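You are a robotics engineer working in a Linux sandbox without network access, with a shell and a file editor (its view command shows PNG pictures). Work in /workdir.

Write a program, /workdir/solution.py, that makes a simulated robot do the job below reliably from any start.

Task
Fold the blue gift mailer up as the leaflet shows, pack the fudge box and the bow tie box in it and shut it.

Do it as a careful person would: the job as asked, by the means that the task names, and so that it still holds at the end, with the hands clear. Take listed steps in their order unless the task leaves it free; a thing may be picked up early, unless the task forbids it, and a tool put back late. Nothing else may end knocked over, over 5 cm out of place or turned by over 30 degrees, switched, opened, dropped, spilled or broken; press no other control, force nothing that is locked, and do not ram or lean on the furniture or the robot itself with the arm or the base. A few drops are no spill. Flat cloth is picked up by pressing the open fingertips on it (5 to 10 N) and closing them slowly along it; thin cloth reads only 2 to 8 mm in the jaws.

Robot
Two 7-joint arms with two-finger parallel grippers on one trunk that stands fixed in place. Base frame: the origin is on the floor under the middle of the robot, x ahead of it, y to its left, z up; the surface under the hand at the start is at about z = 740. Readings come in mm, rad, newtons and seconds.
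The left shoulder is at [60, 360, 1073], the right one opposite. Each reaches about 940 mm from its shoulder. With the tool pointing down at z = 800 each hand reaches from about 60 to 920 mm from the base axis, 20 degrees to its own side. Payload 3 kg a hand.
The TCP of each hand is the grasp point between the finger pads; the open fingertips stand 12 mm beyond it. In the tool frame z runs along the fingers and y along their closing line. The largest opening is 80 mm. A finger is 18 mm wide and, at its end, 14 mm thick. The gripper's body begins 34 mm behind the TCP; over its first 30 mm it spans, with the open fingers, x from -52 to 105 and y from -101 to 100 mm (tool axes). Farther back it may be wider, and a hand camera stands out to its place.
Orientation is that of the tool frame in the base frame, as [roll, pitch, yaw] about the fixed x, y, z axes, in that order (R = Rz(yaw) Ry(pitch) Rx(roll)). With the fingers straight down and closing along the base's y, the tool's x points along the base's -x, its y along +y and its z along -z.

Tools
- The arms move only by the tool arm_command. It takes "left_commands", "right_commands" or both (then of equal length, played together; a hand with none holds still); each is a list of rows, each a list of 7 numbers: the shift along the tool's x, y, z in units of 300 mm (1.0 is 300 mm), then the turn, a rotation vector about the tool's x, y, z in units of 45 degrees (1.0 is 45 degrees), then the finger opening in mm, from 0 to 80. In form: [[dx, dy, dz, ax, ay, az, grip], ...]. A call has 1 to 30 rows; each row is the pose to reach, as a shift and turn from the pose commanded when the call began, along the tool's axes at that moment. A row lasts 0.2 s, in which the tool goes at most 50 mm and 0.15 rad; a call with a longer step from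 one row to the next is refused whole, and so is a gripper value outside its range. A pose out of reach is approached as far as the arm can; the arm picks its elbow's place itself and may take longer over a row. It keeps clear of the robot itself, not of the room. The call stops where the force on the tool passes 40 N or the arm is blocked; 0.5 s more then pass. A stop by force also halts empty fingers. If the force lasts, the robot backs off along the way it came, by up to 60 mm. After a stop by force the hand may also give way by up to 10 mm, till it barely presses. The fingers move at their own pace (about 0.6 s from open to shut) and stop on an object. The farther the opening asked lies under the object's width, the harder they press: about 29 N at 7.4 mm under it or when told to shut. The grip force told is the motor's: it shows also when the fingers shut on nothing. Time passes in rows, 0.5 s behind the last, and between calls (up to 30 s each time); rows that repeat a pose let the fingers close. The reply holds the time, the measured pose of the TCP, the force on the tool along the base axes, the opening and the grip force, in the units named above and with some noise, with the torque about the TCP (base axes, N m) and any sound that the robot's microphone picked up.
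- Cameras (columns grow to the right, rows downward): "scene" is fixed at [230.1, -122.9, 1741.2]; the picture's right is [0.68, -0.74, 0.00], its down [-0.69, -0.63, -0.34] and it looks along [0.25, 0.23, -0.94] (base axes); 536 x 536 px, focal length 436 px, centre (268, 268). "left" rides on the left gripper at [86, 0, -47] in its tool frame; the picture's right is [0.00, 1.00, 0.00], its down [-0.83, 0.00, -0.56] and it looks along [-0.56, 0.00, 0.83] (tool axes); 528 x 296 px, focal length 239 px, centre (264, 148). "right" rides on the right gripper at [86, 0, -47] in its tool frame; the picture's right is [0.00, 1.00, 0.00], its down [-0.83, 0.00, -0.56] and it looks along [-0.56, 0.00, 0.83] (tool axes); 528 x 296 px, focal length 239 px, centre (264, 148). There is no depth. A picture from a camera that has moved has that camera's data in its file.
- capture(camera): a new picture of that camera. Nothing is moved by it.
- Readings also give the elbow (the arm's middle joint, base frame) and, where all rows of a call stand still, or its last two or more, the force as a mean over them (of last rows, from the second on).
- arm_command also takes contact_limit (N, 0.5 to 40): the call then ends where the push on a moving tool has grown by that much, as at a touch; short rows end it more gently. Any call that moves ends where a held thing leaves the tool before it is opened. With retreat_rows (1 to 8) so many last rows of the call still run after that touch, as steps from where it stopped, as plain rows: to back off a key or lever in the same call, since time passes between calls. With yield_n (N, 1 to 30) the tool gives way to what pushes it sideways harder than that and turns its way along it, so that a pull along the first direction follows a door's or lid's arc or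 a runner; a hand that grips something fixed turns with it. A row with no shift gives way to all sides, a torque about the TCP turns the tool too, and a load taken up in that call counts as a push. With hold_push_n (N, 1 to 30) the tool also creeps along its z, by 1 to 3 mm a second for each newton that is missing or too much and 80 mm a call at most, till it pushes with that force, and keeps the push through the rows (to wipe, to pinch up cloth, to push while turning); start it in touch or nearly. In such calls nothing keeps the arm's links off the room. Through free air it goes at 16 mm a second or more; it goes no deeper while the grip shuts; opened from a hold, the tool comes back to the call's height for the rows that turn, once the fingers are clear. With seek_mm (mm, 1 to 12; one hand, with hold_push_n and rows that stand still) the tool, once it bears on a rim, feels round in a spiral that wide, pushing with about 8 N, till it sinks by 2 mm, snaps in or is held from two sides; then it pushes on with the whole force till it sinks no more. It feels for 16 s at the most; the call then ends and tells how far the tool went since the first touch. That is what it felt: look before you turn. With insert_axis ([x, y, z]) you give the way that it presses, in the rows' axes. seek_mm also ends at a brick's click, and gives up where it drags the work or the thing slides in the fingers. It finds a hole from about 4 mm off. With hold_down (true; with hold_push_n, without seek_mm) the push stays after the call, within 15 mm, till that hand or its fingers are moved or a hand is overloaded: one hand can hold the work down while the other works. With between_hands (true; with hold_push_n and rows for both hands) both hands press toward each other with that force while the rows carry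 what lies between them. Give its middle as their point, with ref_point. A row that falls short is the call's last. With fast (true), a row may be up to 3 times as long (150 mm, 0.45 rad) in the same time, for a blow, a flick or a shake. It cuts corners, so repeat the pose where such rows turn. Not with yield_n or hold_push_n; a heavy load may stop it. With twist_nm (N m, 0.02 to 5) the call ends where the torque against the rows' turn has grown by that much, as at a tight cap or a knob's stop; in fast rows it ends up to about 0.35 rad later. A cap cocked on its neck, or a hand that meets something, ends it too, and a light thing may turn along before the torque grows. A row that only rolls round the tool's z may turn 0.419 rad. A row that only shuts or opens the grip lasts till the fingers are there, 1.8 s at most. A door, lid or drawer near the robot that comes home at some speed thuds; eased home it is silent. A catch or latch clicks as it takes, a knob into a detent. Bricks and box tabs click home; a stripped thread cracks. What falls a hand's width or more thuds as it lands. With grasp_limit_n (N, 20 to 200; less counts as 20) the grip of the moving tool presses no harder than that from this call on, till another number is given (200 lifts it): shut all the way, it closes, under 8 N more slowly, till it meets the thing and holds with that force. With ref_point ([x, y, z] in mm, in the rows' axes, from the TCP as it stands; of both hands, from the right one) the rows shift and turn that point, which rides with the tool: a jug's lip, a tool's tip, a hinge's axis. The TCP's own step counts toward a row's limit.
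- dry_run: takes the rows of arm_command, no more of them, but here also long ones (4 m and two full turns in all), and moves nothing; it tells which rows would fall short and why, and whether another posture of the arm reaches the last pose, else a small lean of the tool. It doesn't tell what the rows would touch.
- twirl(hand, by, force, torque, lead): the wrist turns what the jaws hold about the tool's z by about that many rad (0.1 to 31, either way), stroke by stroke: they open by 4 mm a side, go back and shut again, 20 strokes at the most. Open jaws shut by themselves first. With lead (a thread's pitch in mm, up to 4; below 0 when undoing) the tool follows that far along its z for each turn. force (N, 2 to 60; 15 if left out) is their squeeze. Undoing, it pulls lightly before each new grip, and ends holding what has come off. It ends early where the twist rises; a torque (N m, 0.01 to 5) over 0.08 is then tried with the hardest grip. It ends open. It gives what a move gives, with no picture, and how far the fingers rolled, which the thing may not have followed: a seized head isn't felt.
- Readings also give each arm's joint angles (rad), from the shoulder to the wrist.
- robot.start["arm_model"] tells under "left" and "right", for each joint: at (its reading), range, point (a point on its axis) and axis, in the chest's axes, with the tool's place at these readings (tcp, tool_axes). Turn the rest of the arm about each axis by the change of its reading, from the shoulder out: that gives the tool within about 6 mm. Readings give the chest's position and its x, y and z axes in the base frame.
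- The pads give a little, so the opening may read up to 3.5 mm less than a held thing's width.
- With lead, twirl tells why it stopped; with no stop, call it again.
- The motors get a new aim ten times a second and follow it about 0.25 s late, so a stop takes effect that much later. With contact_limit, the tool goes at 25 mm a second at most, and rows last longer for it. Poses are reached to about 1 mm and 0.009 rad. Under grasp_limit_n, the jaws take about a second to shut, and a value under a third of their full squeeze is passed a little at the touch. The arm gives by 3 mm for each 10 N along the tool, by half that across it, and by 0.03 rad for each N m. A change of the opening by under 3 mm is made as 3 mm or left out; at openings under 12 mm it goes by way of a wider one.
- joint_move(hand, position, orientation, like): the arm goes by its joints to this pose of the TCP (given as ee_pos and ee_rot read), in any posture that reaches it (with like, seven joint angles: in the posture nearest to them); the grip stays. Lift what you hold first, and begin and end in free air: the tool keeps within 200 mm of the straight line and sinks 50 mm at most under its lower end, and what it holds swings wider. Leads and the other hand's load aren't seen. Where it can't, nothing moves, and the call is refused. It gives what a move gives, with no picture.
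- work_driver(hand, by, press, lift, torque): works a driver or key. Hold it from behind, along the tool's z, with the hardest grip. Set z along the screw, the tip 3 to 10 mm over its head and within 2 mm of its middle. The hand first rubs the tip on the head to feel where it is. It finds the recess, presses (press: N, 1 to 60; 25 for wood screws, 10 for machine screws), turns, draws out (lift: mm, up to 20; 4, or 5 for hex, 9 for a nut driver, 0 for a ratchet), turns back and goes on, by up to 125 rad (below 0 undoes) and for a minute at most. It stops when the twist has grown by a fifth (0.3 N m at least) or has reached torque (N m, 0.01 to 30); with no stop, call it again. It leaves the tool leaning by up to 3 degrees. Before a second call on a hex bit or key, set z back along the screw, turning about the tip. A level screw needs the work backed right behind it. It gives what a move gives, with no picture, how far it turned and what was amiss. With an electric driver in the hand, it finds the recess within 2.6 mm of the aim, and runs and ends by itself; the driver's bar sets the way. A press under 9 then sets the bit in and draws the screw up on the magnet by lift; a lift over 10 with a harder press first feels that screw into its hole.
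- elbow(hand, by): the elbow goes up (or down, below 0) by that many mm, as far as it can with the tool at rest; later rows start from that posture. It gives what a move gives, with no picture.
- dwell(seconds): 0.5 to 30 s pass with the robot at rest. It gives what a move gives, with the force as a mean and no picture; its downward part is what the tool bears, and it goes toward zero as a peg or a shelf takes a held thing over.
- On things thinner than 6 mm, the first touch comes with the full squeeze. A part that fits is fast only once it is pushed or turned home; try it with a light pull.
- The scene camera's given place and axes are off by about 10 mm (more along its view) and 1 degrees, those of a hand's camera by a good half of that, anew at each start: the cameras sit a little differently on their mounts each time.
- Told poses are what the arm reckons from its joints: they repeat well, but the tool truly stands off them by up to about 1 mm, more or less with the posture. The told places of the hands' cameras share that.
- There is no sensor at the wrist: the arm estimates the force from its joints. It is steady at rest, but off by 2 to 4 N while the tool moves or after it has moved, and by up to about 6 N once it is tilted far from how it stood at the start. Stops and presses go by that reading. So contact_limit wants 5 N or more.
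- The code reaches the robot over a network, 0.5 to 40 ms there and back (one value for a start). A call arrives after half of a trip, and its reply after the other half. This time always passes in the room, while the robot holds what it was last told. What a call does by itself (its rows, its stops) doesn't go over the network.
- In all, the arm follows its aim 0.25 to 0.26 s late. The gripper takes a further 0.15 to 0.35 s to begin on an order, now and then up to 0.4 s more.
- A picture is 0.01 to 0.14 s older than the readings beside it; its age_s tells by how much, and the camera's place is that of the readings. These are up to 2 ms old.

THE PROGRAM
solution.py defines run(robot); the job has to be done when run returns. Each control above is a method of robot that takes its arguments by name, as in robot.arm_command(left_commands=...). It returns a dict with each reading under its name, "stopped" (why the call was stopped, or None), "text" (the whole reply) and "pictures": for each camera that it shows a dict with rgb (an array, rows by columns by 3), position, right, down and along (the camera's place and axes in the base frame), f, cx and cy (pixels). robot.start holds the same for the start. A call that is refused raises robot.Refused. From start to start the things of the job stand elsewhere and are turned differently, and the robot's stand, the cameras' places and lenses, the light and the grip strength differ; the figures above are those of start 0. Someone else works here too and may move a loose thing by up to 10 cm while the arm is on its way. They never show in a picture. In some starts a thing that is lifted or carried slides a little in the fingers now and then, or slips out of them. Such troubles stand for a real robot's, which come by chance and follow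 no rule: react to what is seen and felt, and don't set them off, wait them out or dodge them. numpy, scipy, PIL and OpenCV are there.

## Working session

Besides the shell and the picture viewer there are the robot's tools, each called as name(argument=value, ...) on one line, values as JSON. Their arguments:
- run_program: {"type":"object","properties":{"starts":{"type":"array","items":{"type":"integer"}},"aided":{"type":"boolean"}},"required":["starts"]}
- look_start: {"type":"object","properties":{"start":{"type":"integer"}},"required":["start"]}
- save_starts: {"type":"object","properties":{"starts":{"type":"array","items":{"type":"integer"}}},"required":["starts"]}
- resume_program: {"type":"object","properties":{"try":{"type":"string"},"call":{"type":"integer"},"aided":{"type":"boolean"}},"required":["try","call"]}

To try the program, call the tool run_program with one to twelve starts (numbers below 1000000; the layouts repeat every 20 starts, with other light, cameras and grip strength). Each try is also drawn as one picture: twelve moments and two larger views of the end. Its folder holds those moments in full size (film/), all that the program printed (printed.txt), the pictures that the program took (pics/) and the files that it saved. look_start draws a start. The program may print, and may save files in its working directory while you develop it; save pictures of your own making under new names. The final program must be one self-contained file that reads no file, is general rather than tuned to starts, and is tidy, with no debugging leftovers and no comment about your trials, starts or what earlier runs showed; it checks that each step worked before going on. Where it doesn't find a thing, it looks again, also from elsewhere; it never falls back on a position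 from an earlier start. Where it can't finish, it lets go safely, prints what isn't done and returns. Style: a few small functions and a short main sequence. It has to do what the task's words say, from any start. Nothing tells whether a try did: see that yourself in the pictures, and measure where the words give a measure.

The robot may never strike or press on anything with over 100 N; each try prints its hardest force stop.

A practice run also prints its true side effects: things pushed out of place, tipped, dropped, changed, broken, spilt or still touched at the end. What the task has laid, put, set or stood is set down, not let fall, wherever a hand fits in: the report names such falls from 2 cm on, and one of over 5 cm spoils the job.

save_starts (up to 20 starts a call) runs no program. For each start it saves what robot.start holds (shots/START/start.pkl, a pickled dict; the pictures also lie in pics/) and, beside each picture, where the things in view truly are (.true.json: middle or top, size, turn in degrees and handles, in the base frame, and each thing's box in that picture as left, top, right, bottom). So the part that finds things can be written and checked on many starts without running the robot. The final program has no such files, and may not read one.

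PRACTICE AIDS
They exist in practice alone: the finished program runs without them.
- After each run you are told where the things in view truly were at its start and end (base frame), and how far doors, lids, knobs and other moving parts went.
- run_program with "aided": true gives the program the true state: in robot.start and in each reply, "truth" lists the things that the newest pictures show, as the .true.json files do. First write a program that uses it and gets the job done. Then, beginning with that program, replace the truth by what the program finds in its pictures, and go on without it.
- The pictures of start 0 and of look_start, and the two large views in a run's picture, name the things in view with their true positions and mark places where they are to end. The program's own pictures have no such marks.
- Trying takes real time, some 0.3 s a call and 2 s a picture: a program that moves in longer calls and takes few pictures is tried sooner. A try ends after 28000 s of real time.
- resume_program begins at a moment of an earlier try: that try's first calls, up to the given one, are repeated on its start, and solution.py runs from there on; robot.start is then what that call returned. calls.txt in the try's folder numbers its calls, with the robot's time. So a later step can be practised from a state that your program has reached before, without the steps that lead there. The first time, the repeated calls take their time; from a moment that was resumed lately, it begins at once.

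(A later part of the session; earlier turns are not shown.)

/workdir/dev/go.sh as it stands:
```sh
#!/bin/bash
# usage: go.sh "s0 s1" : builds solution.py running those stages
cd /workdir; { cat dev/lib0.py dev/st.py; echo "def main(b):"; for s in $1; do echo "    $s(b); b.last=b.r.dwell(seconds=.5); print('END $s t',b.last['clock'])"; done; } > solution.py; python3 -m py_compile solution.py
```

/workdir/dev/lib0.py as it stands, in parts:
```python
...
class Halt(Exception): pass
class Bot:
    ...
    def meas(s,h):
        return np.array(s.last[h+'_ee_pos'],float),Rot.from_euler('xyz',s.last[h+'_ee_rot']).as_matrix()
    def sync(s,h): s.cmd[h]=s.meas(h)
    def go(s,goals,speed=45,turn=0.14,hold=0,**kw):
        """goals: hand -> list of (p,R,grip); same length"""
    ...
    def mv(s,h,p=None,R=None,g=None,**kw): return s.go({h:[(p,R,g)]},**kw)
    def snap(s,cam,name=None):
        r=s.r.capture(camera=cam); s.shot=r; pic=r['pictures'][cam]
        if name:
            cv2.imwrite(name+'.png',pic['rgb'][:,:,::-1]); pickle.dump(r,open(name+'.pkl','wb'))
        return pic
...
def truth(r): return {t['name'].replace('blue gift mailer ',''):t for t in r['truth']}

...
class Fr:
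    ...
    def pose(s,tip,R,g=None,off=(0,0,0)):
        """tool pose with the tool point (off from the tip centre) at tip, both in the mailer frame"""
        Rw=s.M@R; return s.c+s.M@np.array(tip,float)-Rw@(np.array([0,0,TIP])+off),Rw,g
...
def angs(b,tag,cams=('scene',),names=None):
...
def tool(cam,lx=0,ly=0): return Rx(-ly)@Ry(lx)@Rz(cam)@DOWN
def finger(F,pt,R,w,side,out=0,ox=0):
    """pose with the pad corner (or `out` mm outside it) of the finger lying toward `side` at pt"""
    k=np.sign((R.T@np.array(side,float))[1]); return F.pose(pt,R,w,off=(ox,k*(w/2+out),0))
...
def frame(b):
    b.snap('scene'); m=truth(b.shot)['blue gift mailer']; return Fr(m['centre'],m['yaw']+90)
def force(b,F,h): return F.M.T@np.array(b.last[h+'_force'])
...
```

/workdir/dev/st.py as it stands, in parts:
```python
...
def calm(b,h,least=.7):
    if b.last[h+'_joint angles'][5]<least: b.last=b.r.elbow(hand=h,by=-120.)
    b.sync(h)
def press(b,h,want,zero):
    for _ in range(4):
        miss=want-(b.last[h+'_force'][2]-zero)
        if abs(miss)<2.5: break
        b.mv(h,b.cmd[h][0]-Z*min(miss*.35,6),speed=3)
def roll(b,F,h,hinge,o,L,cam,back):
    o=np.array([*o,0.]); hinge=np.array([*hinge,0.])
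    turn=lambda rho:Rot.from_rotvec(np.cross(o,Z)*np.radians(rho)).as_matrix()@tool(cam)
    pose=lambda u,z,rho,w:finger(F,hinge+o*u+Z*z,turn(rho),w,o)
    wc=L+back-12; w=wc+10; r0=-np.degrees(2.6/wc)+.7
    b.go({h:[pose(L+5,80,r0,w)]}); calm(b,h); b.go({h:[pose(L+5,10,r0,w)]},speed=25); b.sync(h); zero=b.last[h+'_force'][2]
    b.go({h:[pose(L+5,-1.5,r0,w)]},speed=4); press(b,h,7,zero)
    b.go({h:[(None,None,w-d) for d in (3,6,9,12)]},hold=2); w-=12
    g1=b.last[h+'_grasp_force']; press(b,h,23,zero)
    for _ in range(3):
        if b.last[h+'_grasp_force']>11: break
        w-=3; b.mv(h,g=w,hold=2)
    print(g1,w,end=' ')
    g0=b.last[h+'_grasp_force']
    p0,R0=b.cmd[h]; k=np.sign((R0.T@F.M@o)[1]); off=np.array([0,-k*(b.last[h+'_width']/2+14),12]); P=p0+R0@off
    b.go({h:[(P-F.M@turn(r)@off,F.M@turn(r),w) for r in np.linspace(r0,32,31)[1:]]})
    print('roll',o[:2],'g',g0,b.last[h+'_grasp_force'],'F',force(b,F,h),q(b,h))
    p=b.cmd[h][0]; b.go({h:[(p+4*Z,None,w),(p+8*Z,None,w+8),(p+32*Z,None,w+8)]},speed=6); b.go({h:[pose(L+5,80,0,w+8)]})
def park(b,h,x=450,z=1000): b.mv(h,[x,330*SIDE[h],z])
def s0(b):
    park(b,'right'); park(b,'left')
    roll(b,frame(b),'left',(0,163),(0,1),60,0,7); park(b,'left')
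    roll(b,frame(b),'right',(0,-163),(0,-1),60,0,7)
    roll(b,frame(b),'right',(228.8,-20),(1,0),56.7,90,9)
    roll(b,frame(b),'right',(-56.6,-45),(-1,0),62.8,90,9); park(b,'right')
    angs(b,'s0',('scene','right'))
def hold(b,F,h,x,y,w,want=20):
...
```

run_program(starts=[12], aided=true)

```text
start 12: the program ran to its end; ended at 79 s after 47 calls; force stops 1, the hardest at 40 N; side effects: none; picture: runs/023_start12/film.png
truly, at the start (base frame, mm): blue gift mailer middle [453.0, 1.0, 741.0], turned -92.0 degrees; fudge box middle [481.0, -343.0, 749.0], turned 102.0 degrees; blue gift mailer inside top [457.0, 1.0, 743.0], turned -92.0 degrees; bow tie box middle [493.0, 328.0, 749.0], turned 135.0 degrees; blue gift mailer left inner wall middle [459.0, 195.0, 741.0], turned to 0.0 degrees (shut 90.0, open 0.0); blue gift mailer left back ear middle [543.0, 114.0, 741.0], turned to 0.0 degrees (shut 90.0, open 0.0); blue gift mailer left wall top middle [458.0, 161.0, 741.0], turned to 0.0 degrees (shut 90.0, open 0.0); blue gift mailer left outer wall middle [457.0, 126.0, 741.0], turned to -0.0 degrees (shut 90.0, open 0.0); blue gift mailer right inner wall middle [448.0, -193.0, 741.0], turned to 0.0 degrees (shut 90.0, open 0.0); blue gift mailer left lid wing middle [631.0, 101.0, 741.0], turned to 0.0 degrees (shut 90.0, open 0.0); blue gift mailer right lid wing middle [625.0, -109.0, 741.0], turned to 0.0 degrees (shut 90.0, open 0.0); blue gift mailer right back ear middle [537.0, -116.0, 741.0], turned to 0.0 degrees (shut 90.0, open 0.0); blue gift mailer right wall top middle [449.0, -159.0, 741.0], turned to 0.0 degrees (shut 90.0, open 0.0); blue gift mailer right outer wall middle [450.0, -124.0, 741.0],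 turned to -0.0 degrees (shut 90.0, open 0.0); blue gift mailer left front ear middle [370.0, 118.0, 741.0], turned to -0.0 degrees (shut 90.0, open 0.0); blue gift mailer back wall middle [541.0, -1.0, 741.0], turned to -0.0 degrees (shut 90.0, open 0.0)
truly, at the end (base frame, mm): blue gift mailer middle [449.0, 3.0, 742.0], turned -92.0 degrees; fudge box middle [481.0, -343.0, 749.0], turned 102.0 degrees; blue gift mailer inside top [453.0, 3.0, 743.0], turned -92.0 degrees; bow tie box middle [493.0, 328.0, 749.0], turned 135.0 degrees; blue gift mailer front wall middle [361.0, 6.0, 742.0], turned to 0.0 degrees (shut 90.0, open 0.0); blue gift mailer right front ear middle [358.0, -109.0, 742.0], turned to 0.0 degrees (shut 90.0, open 0.0); blue gift mailer right outer wall middle [444.0, -122.0, 742.0], turned to 0.0 degrees (shut 90.0, open 0.0); blue gift mailer right wall top middle [443.0, -157.0, 742.0], turned to -0.1 degrees (shut 90.0, open 0.0); blue gift mailer left front ear middle [366.0, 121.0, 742.0], turned to 0.0 degrees (shut 90.0, open 0.0); blue gift mailer right inner wall middle [442.0, -190.0, 747.0], turned to 9.7 degrees (shut 90.0, open 0.0); blue gift mailer back wall middle [537.0, 0.0, 742.0], turned to 0.0 degrees (shut 90.0, open 0.0); blue gift mailer right back ear middle [531.0, -115.0, 742.0], turned to 0.0 degrees (shut 90.0, open 0.0); blue gift mailer left outer wall middle [453.0, 128.0, 742.0], turned to 0.0 degrees (shut 90.0, open 0.0); blue gift mailer left wall top middle [455.0, 163.0, 742.0], turned to -0.0 degrees (shut 90.0, open 0.0); blue gift mailer left back ear middle [540.0, 115.0, 742.0], turned to 0.0 degrees (shut 90.0, open 0.0); blue gift mailer left inner wall middle [456.0, 197.0, 747.0], turned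 to 10.6 degrees (shut 90.0, open 0.0)
truly, parts that move: blue gift mailer left inner wall turns from 90 (shut) to 0 (open) degrees: 0 at the start, 0 to 32.2 on the way, 10.6 at the end; blue gift mailer left back ear turns from 90 (shut) to 0 (open) degrees: 0 at the start, 0 to 0 on the way, 0 at the end; blue gift mailer left wall top turns from 90 (shut) to 0 (open) degrees: 0 at the start, -0.2 to 0.3 on the way, -0 at the end; blue gift mailer left outer wall turns from 90 (shut) to 0 (open) degrees: -0 at the start, -0 to -0 on the way, 0 at the end; blue gift mailer right inner wall turns from 90 (shut) to 0 (open) degrees: 0 at the start, 0 to 30.7 on the way, 9.7 at the end; blue gift mailer left lid wing turns from 90 (shut) to 0 (open) degrees: 0 at the start, 0 to 0 on the way, 0 at the end; blue gift mailer right lid wing turns from 90 (shut) to 0 (open) degrees: 0 at the start, 0 to 0 on the way, 0 at the end; blue gift mailer right back ear turns from 90 (shut) to 0 (open) degrees: 0 at the start, 0 to 0 on the way, 0 at the end
0.0 44 roll [0. 1.] g 11.3 10.1 F [-2.8  5.1 20. ] [-0.53, 0.88, 1.06, 2.28, -1.32, 1.33, 1.44]
0.4 47 roll [ 0. -1.] g 11.5 9.4 F [-2.4 -4.4 22.1] [-0.53, 0.85, 1.06, 2.31, -1.28, 1.3, 1.49]
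1.4 45.7 roll [1. 0.] g 11.1 6.1 F [ 2.7 -2.2 15.9] [-0.28, 1.22, 0.96, 1.64, -1.87, 0.87, 0.02]
STOP stopped in row 3 (right hand): the force on the tool passed its limit at 40 N (the readings are from after the stop); the commanded pose is now the me
halted
```

```bash
cd /workdir
python3 - <<'EOF'
s=open('dev/st.py').read()
a=s.index("    wc=L+back-12"); e=s.index("    g0=b.last")
s=s[:a]+"""    w=round(L+back-14); r1=-np.degrees(4.6/(w+14)); r0=-np.degrees(2.6/w)+.7
    b.go({h:[pose(L+5,80,r1,w)]}); calm(b,h); b.go({h:[pose(L+5,10,r1,w)]},speed=25); b.sync(h); zero=b.last[h+'_force'][2]
    b.go({h:[pose(L+5,0,r1,w)]},speed=4); b.go({h:[pose(L-2,0,r1,w)]},speed=1.5)
    b.go({h:[pose(L-2,-4.5,r0,w)]},speed=1); press(b,h,21,zero)
    for _ in range(2):
        w-=3.1; b.mv(h,g=w,hold=2); print(b.last[h+'_grasp_force'],end=' ')
        if b.last[h+'_grasp_force']>7.5: break
"""+s[e:]
s=s.replace("(-56.6,-45),(-1,0),62.8,90,9","(-56.6,-25),(-1,0),62.8,90,7").replace("56.7,90,9","56.7,90,7").replace("60,0,7","60,0,4")
s=s.replace("    p=b.cmd[h][0]; b.go({h:[(p+4*Z","    angs(b,'',(h,)); p=b.cmd[h][0]; b.go({h:[(p+4*Z")
open('dev/st.py','w').write(s)
EOF
dev/go.sh "s0 s1 s2"
```

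```text
(no output)
```

run_program(starts=[12], aided=true)

```text
start 12: the program ran to its end; ended at 148 s after 103 calls; force stops 0; side effects: post box left side is still touched; picture: runs/024_start12/film.png
truly, at the start (base frame, mm): blue gift mailer middle [453.0, 1.0, 741.0], turned -92.0 degrees; fudge box middle [481.0, -343.0, 749.0], turned 102.0 degrees; blue gift mailer inside top [457.0, 1.0, 743.0], turned -92.0 degrees; bow tie box middle [493.0, 328.0, 749.0], turned 135.0 degrees; blue gift mailer left inner wall middle [459.0, 195.0, 741.0], turned to 0.0 degrees (shut 90.0, open 0.0); blue gift mailer left back ear middle [543.0, 114.0, 741.0], turned to 0.0 degrees (shut 90.0, open 0.0); blue gift mailer left wall top middle [458.0, 161.0, 741.0], turned to 0.0 degrees (shut 90.0, open 0.0); blue gift mailer left outer wall middle [457.0, 126.0, 741.0], turned to -0.0 degrees (shut 90.0, open 0.0); blue gift mailer right inner wall middle [448.0, -193.0, 741.0], turned to 0.0 degrees (shut 90.0, open 0.0); blue gift mailer left lid wing middle [631.0, 101.0, 741.0], turned to 0.0 degrees (shut 90.0, open 0.0); blue gift mailer right lid wing middle [625.0, -109.0, 741.0], turned to 0.0 degrees (shut 90.0, open 0.0); blue gift mailer right back ear middle [537.0, -116.0, 741.0], turned to 0.0 degrees (shut 90.0, open 0.0); blue gift mailer right wall top middle [449.0, -159.0, 741.0], turned to 0.0 degrees (shut 90.0, open 0.0); blue gift mailer right outer wall middle [450.0, -124.0, 741.0], turned to -0.0 degrees (shut 90.0, open 0.0); blue gift mailer left front ear middle [370.0, 118.0, 741.0], turned to -0.0 degrees (shut 90.0, open 0.0); blue gift mailer back wall middle [541.0, -1.0, 741.0], turned to -0.0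 degrees (shut 90.0, open 0.0)
truly, at the end (base frame, mm): blue gift mailer middle [453.0, 0.0, 742.0], turned -91.0 degrees; blue gift mailer inside top [457.0, 0.0, 743.0], turned -91.0 degrees; bow tie box middle [493.0, 328.0, 749.0], turned 135.0 degrees; blue gift mailer left wall top middle [457.0, 160.0, 741.0], turned to 0.5 degrees (shut 90.0, open 0.0); blue gift mailer left outer wall middle [456.0, 125.0, 741.0], turned to -0.0 degrees (shut 90.0, open 0.0); blue gift mailer left inner wall middle [457.0, 193.0, 747.0], turned to 10.1 degrees (shut 90.0, open 0.0); blue gift mailer left front ear middle [369.0, 117.0, 742.0], turned to 0.0 degrees (shut 90.0, open 0.0); blue gift mailer left back ear middle [542.0, 113.0, 742.0], turned to 0.1 degrees (shut 90.0, open 0.0); blue gift mailer front wall middle [366.0, 2.0, 742.0], turned to 0.6 degrees (shut 90.0, open 0.0); blue gift mailer back wall middle [541.0, -2.0, 742.0], turned to -0.0 degrees (shut 90.0, open 0.0); blue gift mailer left lid wing middle [630.0, 101.0, 742.0], turned to 0.1 degrees (shut 90.0, open 0.0); blue gift mailer lid middle [628.0, -4.0, 742.0], turned to 0.1 degrees (shut 90.0, open 0.0); blue gift mailer right outer wall middle [451.0, -125.0, 742.0], turned to -0.0 degrees (shut 90.0, open 0.0); blue gift mailer right back ear middle [537.0, -117.0, 742.0], turned to 0.0 degrees (shut 90.0, open 0.0); blue gift mailer right front ear middle [364.0, -113.0, 742.0], turned to 0.0 degrees (shut 90.0, open 0.0); blue gift mailer right wall top middle [450.0, -160.0, 742.0], turned to 0.0 degrees (shut 90.0, open 0.0)
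truly, parts that move: blue gift mailer left inner wall turns from 90 (shut) to 0 (open) degrees: 0 at the start, 0 to 31.3 on the way, 10.1 at the end; blue gift mailer left back ear turns from 90 (shut) to 0 (open) degrees: 0 at the start, 0 to 0.1 on the way, 0.1 at the end; blue gift mailer left wall top turns from 90 (shut) to 0 (open) degrees: 0 at the start, -0.1 to 2.2 on the way, 0.5 at the end; blue gift mailer left outer wall turns from 90 (shut) to 0 (open) degrees: -0 at the start, -0.1 to -0 on the way, -0 at the end; blue gift mailer right inner wall turns from 90 (shut) to 0 (open) degrees: 0 at the start, 0 to 4.5 on the way, 4.5 at the end; blue gift mailer left lid wing turns from 90 (shut) to 0 (open) degrees: 0 at the start, 0 to 0.1 on the way, 0.1 at the end; blue gift mailer right lid wing turns from 90 (shut) to 0 (open) degrees: 0 at the start, 0 to 0.1 on the way, 0 at the end; blue gift mailer right back ear turns from 90 (shut) to 0 (open) degrees: 0 at the start, 0 to 0 on the way, 0 at the end
10.4 roll [0. 1.] g 10.4 7.3 F [-1.4  6.1 20.2] [-0.5, 0.86, 1.04, 2.28, -1.3, 1.32, 1.44]
 ([453.0, -3.0, 742.0], -92.0, 0) liw=31 lwt=2
10.4 roll [ 0. -1.] g 10.4 0.1 F [-2.2 -0.7 14.2] [-0.52, 0.87, 1.06, 2.3, -1.3, 1.33, 1.49]
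 ([452.0, -2.0, 742.0], -91.0, 0) liw=10 riw=4
7.6 roll [1. 0.] g 7.6 0.0 F [ 1.1 -3.5 16.1] [-0.28, 1.22, 0.96, 1.64, -1.88, 0.86, 0.01]
 ([452.0, 1.0, 742.0], -91.0, 0) liw=10 riw=4
0.2 8.6 roll [-1.  0.] g 8.6 0.1 F [-3.   1.9 14.7] [-0.55, 1.35, 1.21, 2.13, -0.98, 1.22, -0.23]
 ([452.0, 2.0, 742.0], -91.0, 0) liw=10 riw=4
s0 ([453.0, 1.0, 742.0], -91.0, 0) liw=10 riw=4
END s0 t 92.2
[-0.9  0.4  0.1]a45 ([456.0, 0.0, 742.0], -91.0, 0) fw=1 liw=10
[ 0.5 -0.3  0.5]a90 ([456.0, 0.0, 742.0], -91.0, 0) fw=1 liw=10
[0.5 0.5 1. ]a137 ([456.0, 0.0, 742.0], -91.0, 0) fw=1 liw=10
s1 ([456.0, 0.0, 742.0], -91.0, 0) fw=1 liw=10
END s1 t 117.6
a70 ([453.0, 0.0, 742.0], -91.0, 0) fw=1 liw=10
w 7.0 [-1.   1.2  0.8]
pinch ([453.0, 0.0, 742.0], -91.0, 0) fw=1 liw=10
(45, 25, 20) [ 0.1  1.7 -0.3] [-0.19, 0.06, -0.14] ([453.0, 0.0, 742.0], -91.0, 0) fw=1 liw=10
(90, 25, 0) [-0.5  0.1 -0.4] [0.01, 0.02, -0.09] ([453.0, 0.0, 742.0], -91.0, 0) fw=1 liw=10
(90, 25, -15) [-1.3  0.3 -0.1] [0.1, -0.02, 0.01] ([453.0, 0.0, 742.0], -91.0, 0) fw=1 liw=10
(90, 25, -30) [-0.2  0.4  0. ] [0.12, -0.03, 0.11] ([453.0, 0.0, 742.0], -91.0, 0) fw=1 liw=10
END s2 t 147.6
```

```bash
cd /workdir
cat > dev/y5.py <<'EOF'
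def trial(b,h,hinge,o,L,cam,name,back,step,N,extra,nudge):
    F=frame(b); o=np.array([*o,0.]); hinge=np.array([*hinge,0.])
    turn=lambda rho:Rot.from_rotvec(np.cross(o,Z)*np.radians(rho)).as_matrix()@tool(cam)
    pose=lambda u,z,rho,w:finger(F,hinge+o*u+Z*z,turn(rho),w,o)
    def B():
        p,R=b.meas(h); k=np.sign((R.T@F.M@o)[1]); return (p+R@[0,k*b.last[h+'_width']/2,12])[2]-740
    w=round(L+back-14); r1=-np.degrees(4.6/(w+14)); r0=-np.degrees(2.6/w)+extra
    b.go({h:[pose(L+5,40,r1,w)]}); calm(b,h); b.go({h:[pose(L+5,10,r1,w)]},speed=25); b.sync(h); zero=b.last[h+'_force'][2]
    b.go({h:[pose(L+5,0,r1,w)]},speed=4); b.go({h:[pose(L-nudge,0,r1,w)]},speed=1.5); zb0=B()
    b.go({h:[pose(L-nudge,-4.5,r0,w)]},speed=1); press(b,h,N,zero); gs=[]
    for k in range(2):
        w-=step if k==0 else 3.1; b.mv(h,g=w,hold=2); gs.append(b.last[h+'_grasp_force'])
        if gs[-1]>step*2.4: break
    out=f'{name} back{back} st{step} N{N} ex{extra} nu{nudge}: g{gs} Fz{force(b,F,h)[2]:.0f} zB {zb0:.1f} {B():.1f} |'
    p0,R0=b.cmd[h]; k=np.sign((R0.T@F.M@o)[1]); off=np.array([0,-k*(b.last[h+'_width']/2+14),12]); P=p0+R0@off
    for ra,rb in ((r0,3),(3,9)):
        b.go({h:[(P-F.M@turn(r)@off,F.M@turn(r),w) for r in np.linspace(ra,rb,7)[1:]]})
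        b.snap(h); a=truth(b.shot)[name]['now']; out+=f" a{a:.1f} d{1.5+L*np.sin(np.radians(a))-B():.1f} g{b.last[h+'_grasp_force']:.0f} Fo{force(b,F,h)@o:.0f}"
    print(out)
    p=b.cmd[h][0]; b.go({h:[(p+4*Z,None,w),(p+8*Z,None,w+8),(p+25*Z,None,w+8)]},speed=6)
def t1(b):
    park(b,'left'); park(b,'right')
    for pan in (((-56.6,-25),(-1,0),62.8,90,'front wall'),((228.8,-20),(1,0),56.7,90,'tuck flap')):
        for par in ((7,3.1,21,.7,2),(15,3.1,21,.7,2),(15,4.2,24,.7,2),(7,4.2,24,.7,2),(15,3.1,21,0,2),(15,3.1,21,1.4,2),(15,4.2,24,1.4,2),(22,4.2,24,.7,2)):
            try: trial(b,'right',*pan,*par)
            except Halt: b.mv('right',b.cmd['right'][0]+25*Z,speed=6)
        b.mv('right',b.cmd['right'][0]+50*Z)
EOF
cat dev/lib0.py dev/st.py dev/y5.py > solution.py; printf 'def main(b): t1(b)\n' >> solution.py
```

```text
(no output)
```

run_program(starts=[12], aided=true)

```text
start 12: the program ran to its end; ended at 234 s after 210 calls; force stops 4, the hardest at 49 N; side effects: none; picture: runs/025_start12/film.png
truly, at the start (base frame, mm): blue gift mailer middle [453.0, 1.0, 741.0], turned -92.0 degrees; fudge box middle [481.0, -343.0, 749.0], turned 102.0 degrees; blue gift mailer inside top [457.0, 1.0, 743.0], turned -92.0 degrees; bow tie box middle [493.0, 328.0, 749.0], turned 135.0 degrees; blue gift mailer left inner wall middle [459.0, 195.0, 741.0], turned to 0.0 degrees (shut 90.0, open 0.0); blue gift mailer left back ear middle [543.0, 114.0, 741.0], turned to 0.0 degrees (shut 90.0, open 0.0); blue gift mailer left wall top middle [458.0, 161.0, 741.0], turned to 0.0 degrees (shut 90.0, open 0.0); blue gift mailer left outer wall middle [457.0, 126.0, 741.0], turned to -0.0 degrees (shut 90.0, open 0.0); blue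 gift mailer right inner wall middle [448.0, -193.0, 741.0], turned to 0.0 degrees (shut 90.0, open 0.0); blue gift mailer left lid wing middle [631.0, 101.0, 741.0], turned to 0.0 degrees (shut 90.0, open 0.0); blue gift mailer right lid wing middle [625.0, -109.0, 741.0], turned to 0.0 degrees (shut 90.0, open 0.0); blue gift mailer right back ear middle [537.0, -116.0, 741.0], turned to 0.0 degrees (shut 90.0, open 0.0); blue gift mailer right wall top middle [449.0, -159.0, 741.0], turned to 0.0 degrees (shut 90.0, open 0.0); blue gift mailer right outer wall middle [450.0, -124.0, 741.0], turned to -0.0 degrees (shut 90.0, open 0.0); blue gift mailer left front ear middle [370.0, 118.0, 741.0], turned to -0.0 degrees (shut 90.0, open 0.0); blue gift mailer back wall middle [541.0, -1.0, 741.0], turned to -0.0 degrees (shut 90.0, open 0.0)
truly, at the end (base frame, mm): blue gift mailer middle [454.0, 6.0, 742.0], turned -92.0 degrees; fudge box middle [481.0, -343.0, 749.0], turned 102.0 degrees; blue gift mailer inside top [458.0, 5.0, 743.0], turned -92.0 degrees; bow tie box middle [493.0, 328.0, 749.0], turned 135.0 degrees; blue gift mailer tuck flap middle [711.0, -2.0, 742.0], turned to 0.2 degrees (shut 90.0, open 0.0); blue gift mailer lid middle [628.0, 0.0, 741.0], turned to 0.0 degrees (shut 90.0, open 0.0); blue gift mailer right lid wing middle [625.0, -105.0, 742.0], turned to 0.1 degrees (shut 90.0, open 0.0); blue gift mailer left lid wing middle [632.0, 105.0, 742.0], turned to 0.0 degrees (shut 90.0, open 0.0); blue gift mailer back wall middle [542.0, 3.0, 742.0], turned to -0.0 degrees (shut 90.0, open 0.0); blue gift mailer right back ear middle [537.0, -112.0, 742.0], turned to 0.0 degrees (shut 90.0, open 0.0); gift mailer leaflet middle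 [923.0, 31.0, 873.0], turned -75.0 degrees; blue gift mailer left back ear middle [544.0, 118.0, 742.0], turned to 0.0 degrees (shut 90.0, open 0.0); blue gift mailer right outer wall middle [450.0, -119.0, 742.0], turned to 0.0 degrees (shut 90.0, open 0.0); blue gift mailer left inner wall middle [460.0, 200.0, 742.0], turned to -0.0 degrees (shut 90.0, open 0.0); blue gift mailer right wall top middle [449.0, -154.0, 742.0], turned to -0.0 degrees (shut 90.0, open 0.0); blue gift mailer left wall top middle [459.0, 165.0, 742.0], turned to 0.0 degrees (shut 90.0, open 0.0)
truly, parts that move: blue gift mailer left inner wall turns from 90 (shut) to 0 (open) degrees: 0 at the start, 0 to 0 on the way, -0 at the end; blue gift mailer left back ear turns from 90 (shut) to 0 (open) degrees: 0 at the start, 0 to 0 on the way, 0 at the end; blue gift mailer left wall top turns from 90 (shut) to 0 (open) degrees: 0 at the start, 0 to 0 on the way, 0 at the end; blue gift mailer left outer wall turns from 90 (shut) to 0 (open) degrees: -0 at the start, -0 to 0.1 on the way, 0 at the end; blue gift mailer right inner wall turns from 90 (shut) to 0 (open) degrees: 0 at the start, 0 to 0 on the way, -0 at the end; blue gift mailer left lid wing turns from 90 (shut) to 0 (open) degrees: 0 at the start, 0 to 0 on the way, 0 at the end; blue gift mailer right lid wing turns from 90 (shut) to 0 (open) degrees: 0 at the start, 0 to 0.1 on the way, 0.1 at the end; blue gift mailer right back ear turns from 90 (shut) to 0 (open) degrees: 0 at the start, 0 to 0 on the way, 0 at the end
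front wall back7 st3.1 N21 ex0.7 nu2: g[9.6] Fz23 zB 1.1 0.9 | a3.9 d0.6 g9 Fo1 a9.7 d0.3 g8 Fo3
front wall back15 st3.1 N21 ex0.7 nu2: g[9.6] Fz21 zB 0.9 0.6 | a4.0 d0.7 g10 Fo3 a9.8 d0.5 g8 Fo4
STOP stopped in row 4 (right hand): the force on the tool passed its limit at 43 N (the readings are from after the stop); the commanded pose is now the me
front wall back7 st4.2 N24 ex0.7 nu2: g[10.6] Fz25 zB 1.1 0.7 | a3.4 d0.3 g8 Fo7 a9.3 d0.3 g7 Fo7
STOP stopped in row 1 (right hand): the force on the tool passed its limit at 40 N (the readings are from after the stop); the commanded pose is now the me
front wall back15 st3.1 N21 ex1.4 nu2: g[10.8] Fz21 zB 1.1 0.6 | a3.4 d0.8 g10 Fo5 a9.8 d0.4 g7 Fo5
STOP stopped in row 3 (right hand): the force on the tool passed its limit at 49 N (the readings are from after the stop); the commanded pose is now the me
front wall back22 st4.2 N24 ex0.7 nu2: g[10.3] Fz25 zB 1.0 0.6 | a4.0 d1.0 g10 Fo6 a10.5 d0.5 g6 Fo5
STOP stopped in row 2 (right hand): the force on the tool passed its limit at 40 N (the readings are from after the stop); the commanded pose is now the me
tuck flap back15 st3.1 N21 ex0.7 nu2: g[7.1, 10.2] Fz18 zB 1.0 0.6 | a4.9 d0.9 g9 Fo5 a10.7 d0.8 g9 Fo4
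tuck flap back15 st4.2 N24 ex0.7 nu2: g[6.6, 9.8] Fz21 zB 1.1 0.7 | a4.5 d0.7 g9 Fo1 a10.4 d0.8 g8 Fo2
tuck flap back7 st4.2 N24 ex0.7 nu2: g[8.8, 13.3] Fz22 zB 1.0 0.6 | a4.9 d0.8 g12 Fo3 a10.6 d0.7 g12 Fo3
tuck flap back15 st3.1 N21 ex0 nu2: g[3.1, 5.8] Fz17 zB 1.0 0.5 | a4.4 d0.8 g5 Fo3 a10.7 d0.7 g4 Fo4
tuck flap back15 st3.1 N21 ex1.4 nu2: g[9.4] Fz22 zB 1.1 0.7 | a4.1 d1.1 g9 Fo-1 a10.4 d0.5 g8 Fo-0
tuck flap back15 st4.2 N24 ex1.4 nu2: g[10.6] Fz23 zB 1.0 0.7 | a4.3 d1.2 g11 Fo-1 a10.6 d0.9 g10 Fo1
tuck flap back22 st4.2 N24 ex0.7 nu2: g[10.0, 10.8] Fz22 zB 0.6 0.5 | a5.1 d1.0 g11 Fo2 a11.5 d0.8 g9 Fo4
```

```bash
cd /workdir && python3 - <<'EOF'
L=[l.split() for l in open('runs/025_start12/calls.txt')]
t=0;out=''
for n,tt,_,c in L:
    out+=('\n%s:'%n if c=='capture' else ' %s%.1f'%('E' if c=='elbow' else '',float(tt)-t)); t=float(tt)
print('\n'.join(l for l in out.split('\n') if len(l.split())>4))
EOF
```

```text
3: 2.7 E2.2 0.9 1.1 1.5 1.8 0.7 1.1 1.7
17: 0.9 0.9 1.2 1.5 1.7 0.8 1.2 1.7
30: 0.9 0.9 1.1 1.5 1.8 0.9 1.5 1.3 1.5
40: 1.2 0.9 1.1 1.6 1.7 0.9 2.0 1.8
53: 1.5 0.9 1.1 1.5 1.8 0.7 1.1 1.1 2.0
63: 1.2 1.0 1.1 1.5 1.7 0.7 1.7 1.7
76: 0.9 0.9 1.1 1.6 1.7 0.7 0.7 5.9 1.7
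89: 1.2 0.9 1.2 1.5 1.7 0.9 1.7 1.8
107: 1.2 1.0 1.1 1.5 1.7 1.0 0.7 1.1 2.0 1.8
122: 0.9 1.0 1.1 1.5 1.7 1.0 0.7 1.1 1.5 1.7
137: 0.9 1.0 1.1 1.5 1.7 0.9 0.7 1.6 2.0 1.7
152: 1.5 0.9 1.1 1.5 1.8 0.9 0.7 1.1 1.1 1.8
167: 1.0 0.9 1.8 1.5 1.7 0.9 0.7 1.2 1.7
181: 1.4 0.9 1.3 1.5 1.7 0.9 0.7 2.1 1.7
195: 1.0 1.0 1.1 1.5 1.7 1.0 0.7 1.6 1.7 1.7
```

```bash
cd /workdir
python3 - <<'EOF'
s=open('dev/st.py').read()
a=s.index("def roll("); e=s.index("def park(")
s=s[:a]+'''def roll(b,F,h,hinge,o,L,cam,back):
    o=np.array([*o,0.]); hinge=np.array([*hinge,0.])
    turn=lambda rho:Rot.from_rotvec(np.cross(o,Z)*np.radians(rho)).as_matrix()@tool(cam)
    pose=lambda u,z,rho,w:finger(F,hinge+o*u+Z*z,turn(rho),w,o)
    w=round(L+back-14); r1=-np.degrees(4.6/(w+14)); r0=-np.degrees(2.6/w)+1.2; held=False; gs=[]
    b.go({h:[pose(L+5,60,r1,w)]}); calm(b,h); b.go({h:[pose(L+5,10,r1,w)]},speed=25); b.sync(h); zero=b.last[h+'_force'][2]
    try:
        b.go({h:[pose(L+5,0,r1,w)]},speed=4); b.go({h:[pose(L-2,0,r1,w)]},speed=1.5)
        b.go({h:[pose(L-2,-4.5,r0,w)]},speed=1); press(b,h,20,zero)
        for _ in range(2):
            w-=3.1; b.mv(h,g=w,hold=2); gs.append(b.last[h+'_grasp_force'])
            if gs[-1]>8.5: break
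        p0,R0=b.cmd[h]; k=np.sign((R0.T@F.M@o)[1]); off=np.array([0,-k*(b.last[h+'_width']/2+14),12]); P=p0+R0@off
        for ra,rb,n in ((r0,21,26),(21,32,10)):
            b.go({h:[(P-F.M@turn(r)@off,F.M@turn(r),w) for r in np.linspace(ra,rb,n+1)[1:]]}); gs.append(b.last[h+'_grasp_force'])
            if gs[-1]<2: break
            held=True
    except Halt: pass
    print('roll',o[:2],'g',gs,'F',force(b,F,h),held)
    p=b.cmd[h][0]; b.go({h:[(p+4*Z,None,w),(p+8*Z,None,w+8),(p+32*Z,None,w+8)]},speed=6); b.go({h:[pose(L+5,60,0,w+8)]})
    return held
def lift_edge(b,h,*a):
    for _ in range(5):
        if roll(b,frame(b),h,*a): return
    raise Halt()
'''+s[e:]
s=s.replace("roll(b,frame(b),'","lift_edge(b,'").replace("60,0,4","60,0,7").replace("62.8,90,7","62.8,90,10").replace("56.7,90,7","56.7,90,10")
open('dev/st.py','w').write(s)
EOF
dev/go.sh "s0 s1 s2"
```

```text
(no output)
```

run_program(starts=[12], aided=true)

```text
start 12: the program ran to its end; ended at 195 s after 137 calls; force stops 2, the hardest at 40 N; side effects: post box flap is still touched; post box left side is still touched; picture: runs/026_start12/film.png
truly, at the start (base frame, mm): blue gift mailer middle [453.0, 1.0, 741.0], turned -92.0 degrees; fudge box middle [481.0, -343.0, 749.0], turned 102.0 degrees; blue gift mailer inside top [457.0, 1.0, 743.0], turned -92.0 degrees; bow tie box middle [493.0, 328.0, 749.0], turned 135.0 degrees; blue gift mailer left inner wall middle [459.0, 195.0, 741.0], turned to 0.0 degrees (shut 90.0, open 0.0); blue gift mailer left back ear middle [543.0, 114.0, 741.0], turned to 0.0 degrees (shut 90.0, open 0.0); blue gift mailer left wall top middle [458.0, 161.0, 741.0], turned to 0.0 degrees (shut 90.0, open 0.0); blue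 gift mailer left outer wall middle [457.0, 126.0, 741.0], turned to -0.0 degrees (shut 90.0, open 0.0); blue gift mailer right inner wall middle [448.0, -193.0, 741.0], turned to 0.0 degrees (shut 90.0, open 0.0); blue gift mailer left lid wing middle [631.0, 101.0, 741.0], turned to 0.0 degrees (shut 90.0, open 0.0); blue gift mailer right lid wing middle [625.0, -109.0, 741.0], turned to 0.0 degrees (shut 90.0, open 0.0); blue gift mailer right back ear middle [537.0, -116.0, 741.0], turned to 0.0 degrees (shut 90.0, open 0.0); blue gift mailer right wall top middle [449.0, -159.0, 741.0], turned to 0.0 degrees (shut 90.0, open 0.0); blue gift mailer right outer wall middle [450.0, -124.0, 741.0], turned to -0.0 degrees (shut 90.0, open 0.0); blue gift mailer left front ear middle [370.0, 118.0, 741.0], turned to -0.0 degrees (shut 90.0, open 0.0); blue gift mailer back wall middle [541.0, -1.0, 741.0], turned to -0.0 degrees (shut 90.0, open 0.0)
truly, at the end (base frame, mm): blue gift mailer middle [467.0, 2.0, 751.0], turned -92.0 degrees; bow tie box middle [493.0, 328.0, 749.0], turned 135.0 degrees; blue gift mailer tuck flap middle [479.0, 1.0, 946.0], turned to -20.0 degrees (shut 90.0, open 0.0); blue gift mailer left wall top middle [473.0, 161.0, 742.0], turned to 8.7 degrees (shut 90.0, open 0.0); blue gift mailer left outer wall middle [472.0, 127.0, 747.0], turned to -9.0 degrees (shut 90.0, open 0.0); blue gift mailer left inner wall middle [475.0, 195.0, 746.0], turned to 8.0 degrees (shut 90.0, open 0.0); blue gift mailer left front ear middle [402.0, 120.0, 778.0], turned to 0.4 degrees (shut 90.0, open 0.0); blue gift mailer left back ear middle [520.0, 115.0, 781.0], turned to 1.4 degrees (shut 90.0, open 0.0); blue gift mailer lid middle [493.0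, 1.0, 866.0], turned to 3.5 degrees (shut 90.0, open 0.0); blue gift mailer left lid wing middle [496.0, 106.0, 866.0], turned to 1.3 degrees (shut 90.0, open 0.0); blue gift mailer front wall middle [397.0, 5.0, 779.0], turned to 64.6 degrees (shut 90.0, open 0.0); blue gift mailer right lid wing middle [489.0, -104.0, 866.0], turned to 0.0 degrees (shut 90.0, open 0.0); blue gift mailer back wall middle [516.0, 0.0, 783.0], turned to 103.0 degrees (shut 90.0, open 0.0); blue gift mailer right back ear middle [512.0, -115.0, 781.0], turned to 0.0 degrees (shut 90.0, open 0.0); blue gift mailer right front ear middle [393.0, -110.0, 778.0], turned to 0.0 degrees (shut 90.0, open 0.0); blue gift mailer right outer wall middle [462.0, -123.0, 751.0], turned to 0.1 degrees (shut 90.0, open 0.0)
truly, parts that move: blue gift mailer left inner wall turns from 90 (shut) to 0 (open) degrees: 0 at the start, 0 to 27.7 on the way, 8 at the end; blue gift mailer left back ear turns from 90 (shut) to 0 (open) degrees: 0 at the start, 0 to 2.8 on the way, 1.4 at the end; blue gift mailer left wall top turns from 90 (shut) to 0 (open) degrees: 0 at the start, -0.1 to 9.2 on the way, 8.7 at the end; blue gift mailer left outer wall turns from 90 (shut) to 0 (open) degrees: -0 at the start, -10.2 to 3 on the way, -9 at the end; blue gift mailer right inner wall turns from 90 (shut) to 0 (open) degrees: 0 at the start, 0 to 29.1 on the way, 8.8 at the end; blue gift mailer left lid wing turns from 90 (shut) to 0 (open) degrees: 0 at the start, 0 to 2.2 on the way, 1.3 at the end; blue gift mailer right lid wing turns from 90 (shut) to 0 (open) degrees: 0 at the start, 0 to 0 on the way, 0 at the end; blue gift mailer right back ear turns from 90 (shut) to 0 (open) degrees: 0 at the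 start, 0 to 0 on the way, 0 at the end
roll [0. 1.] g [10.4, 10.5, 8.6] F [-3.   4.2 18.4] True
roll [ 0. -1.] g [10.1, 13.4, 11.9] F [-4.6 -5.1 23.4] True
roll [1. 0.] g [9.9, 6.4, 0.1] F [ 0.1 -2.  14.9] True
STOP stopped in row 3 (right hand): the force on the tool passed its limit at 40 N (the readings are from after the stop); the commanded pose is now the me
roll [-1.  0.] g [11.1] F [-0.8  2.4  3.2] False
roll [-1.  0.] g [10.7, 0.0] F [-1.2  0.7 15.4] False
STOP stopped in row 7 (right hand): the force on the tool passed its limit at 40 N (the readings are from after the stop); the commanded pose is now the me
roll [-1.  0.] g [9.6] F [-0.4  1.2  1. ] False
roll [-1.  0.] g [9.8, 4.2, 0.1] F [-1.7 -1.6 15.5] True
s0 ([468.0, 5.0, 742.0], -92.0, 0) liw=8 riw=9
END s0 t 141.5
[-7.9 -2.8  0.8]a45 ([475.0, 4.0, 746.0], -90.0, 3) fw=36 lbe=3 lfe=1 liw=8 llw=2 low=3 lwt=1
[-2.9  0.6  1.7]a90 ([475.0, 3.0, 742.0], -90.0, 0) fw=84 lbe=1 lfe=1 liw=8 llw=1 lwt=1
[-1.5  0.8  2.9]a137 ([475.0, 3.0, 741.0], -90.0, 0) fw=131 lbe=1 liw=8 llw=1 lwt=1
s1 ([475.0, 3.0, 742.0], -90.0, 0) fw=65 lbe=1 liw=8 llw=1 lwt=1
END s1 t 166.7
a70 ([471.0, 3.0, 742.0], -91.0, 0) fw=65 lbe=1 liw=8 llw=1 lwt=1 tf=62
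w 37.1 [ 1.4  1.3 -0.4]
pinch ([470.0, 3.0, 742.0], -91.0, 0) bw=5 fw=65 lbe=1 liw=8 llw=1 lwt=1 l=4 tf=39
(45, 25, 20) [-1.1  3.5 -4.5] [-0.23, 0.16, -0.12] ([471.0, 3.0, 748.0], -91.0, 0) bw=58 fw=65 lbe=1 liw=8 llw=1 low=-6 lwt=5 l=9 tf=23
(90, 25, 0) [ 3.4  2.9 -5.4] [-0.03, 0.03, -0.42] ([469.0, 3.0, 752.0], -92.0, 1) bw=104 fw=65 lbe=1 liw=8 llw=1 low=-10 lwt=9 l=5 tf=6
(90, 25, -15) [ 2.7  2.2 -5.2] [-0.25, 0.03, -0.26] ([467.0, 2.0, 752.0], -92.0, 1) bw=104 fw=65 lbe=1 liw=8 llw=1 low=-10 lwt=9 l=4 tf=-7
(90, 25, -30) [ 2.1  1.8 -3.9] [-0.3, -0.14, -0.25] ([467.0, 2.0, 751.0], -92.0, 0) bw=103 fw=65 lbe=1 liw=8 llw=1 low=-9 lwt=9 l=4 tf=-20
END s2 t 195.0
```

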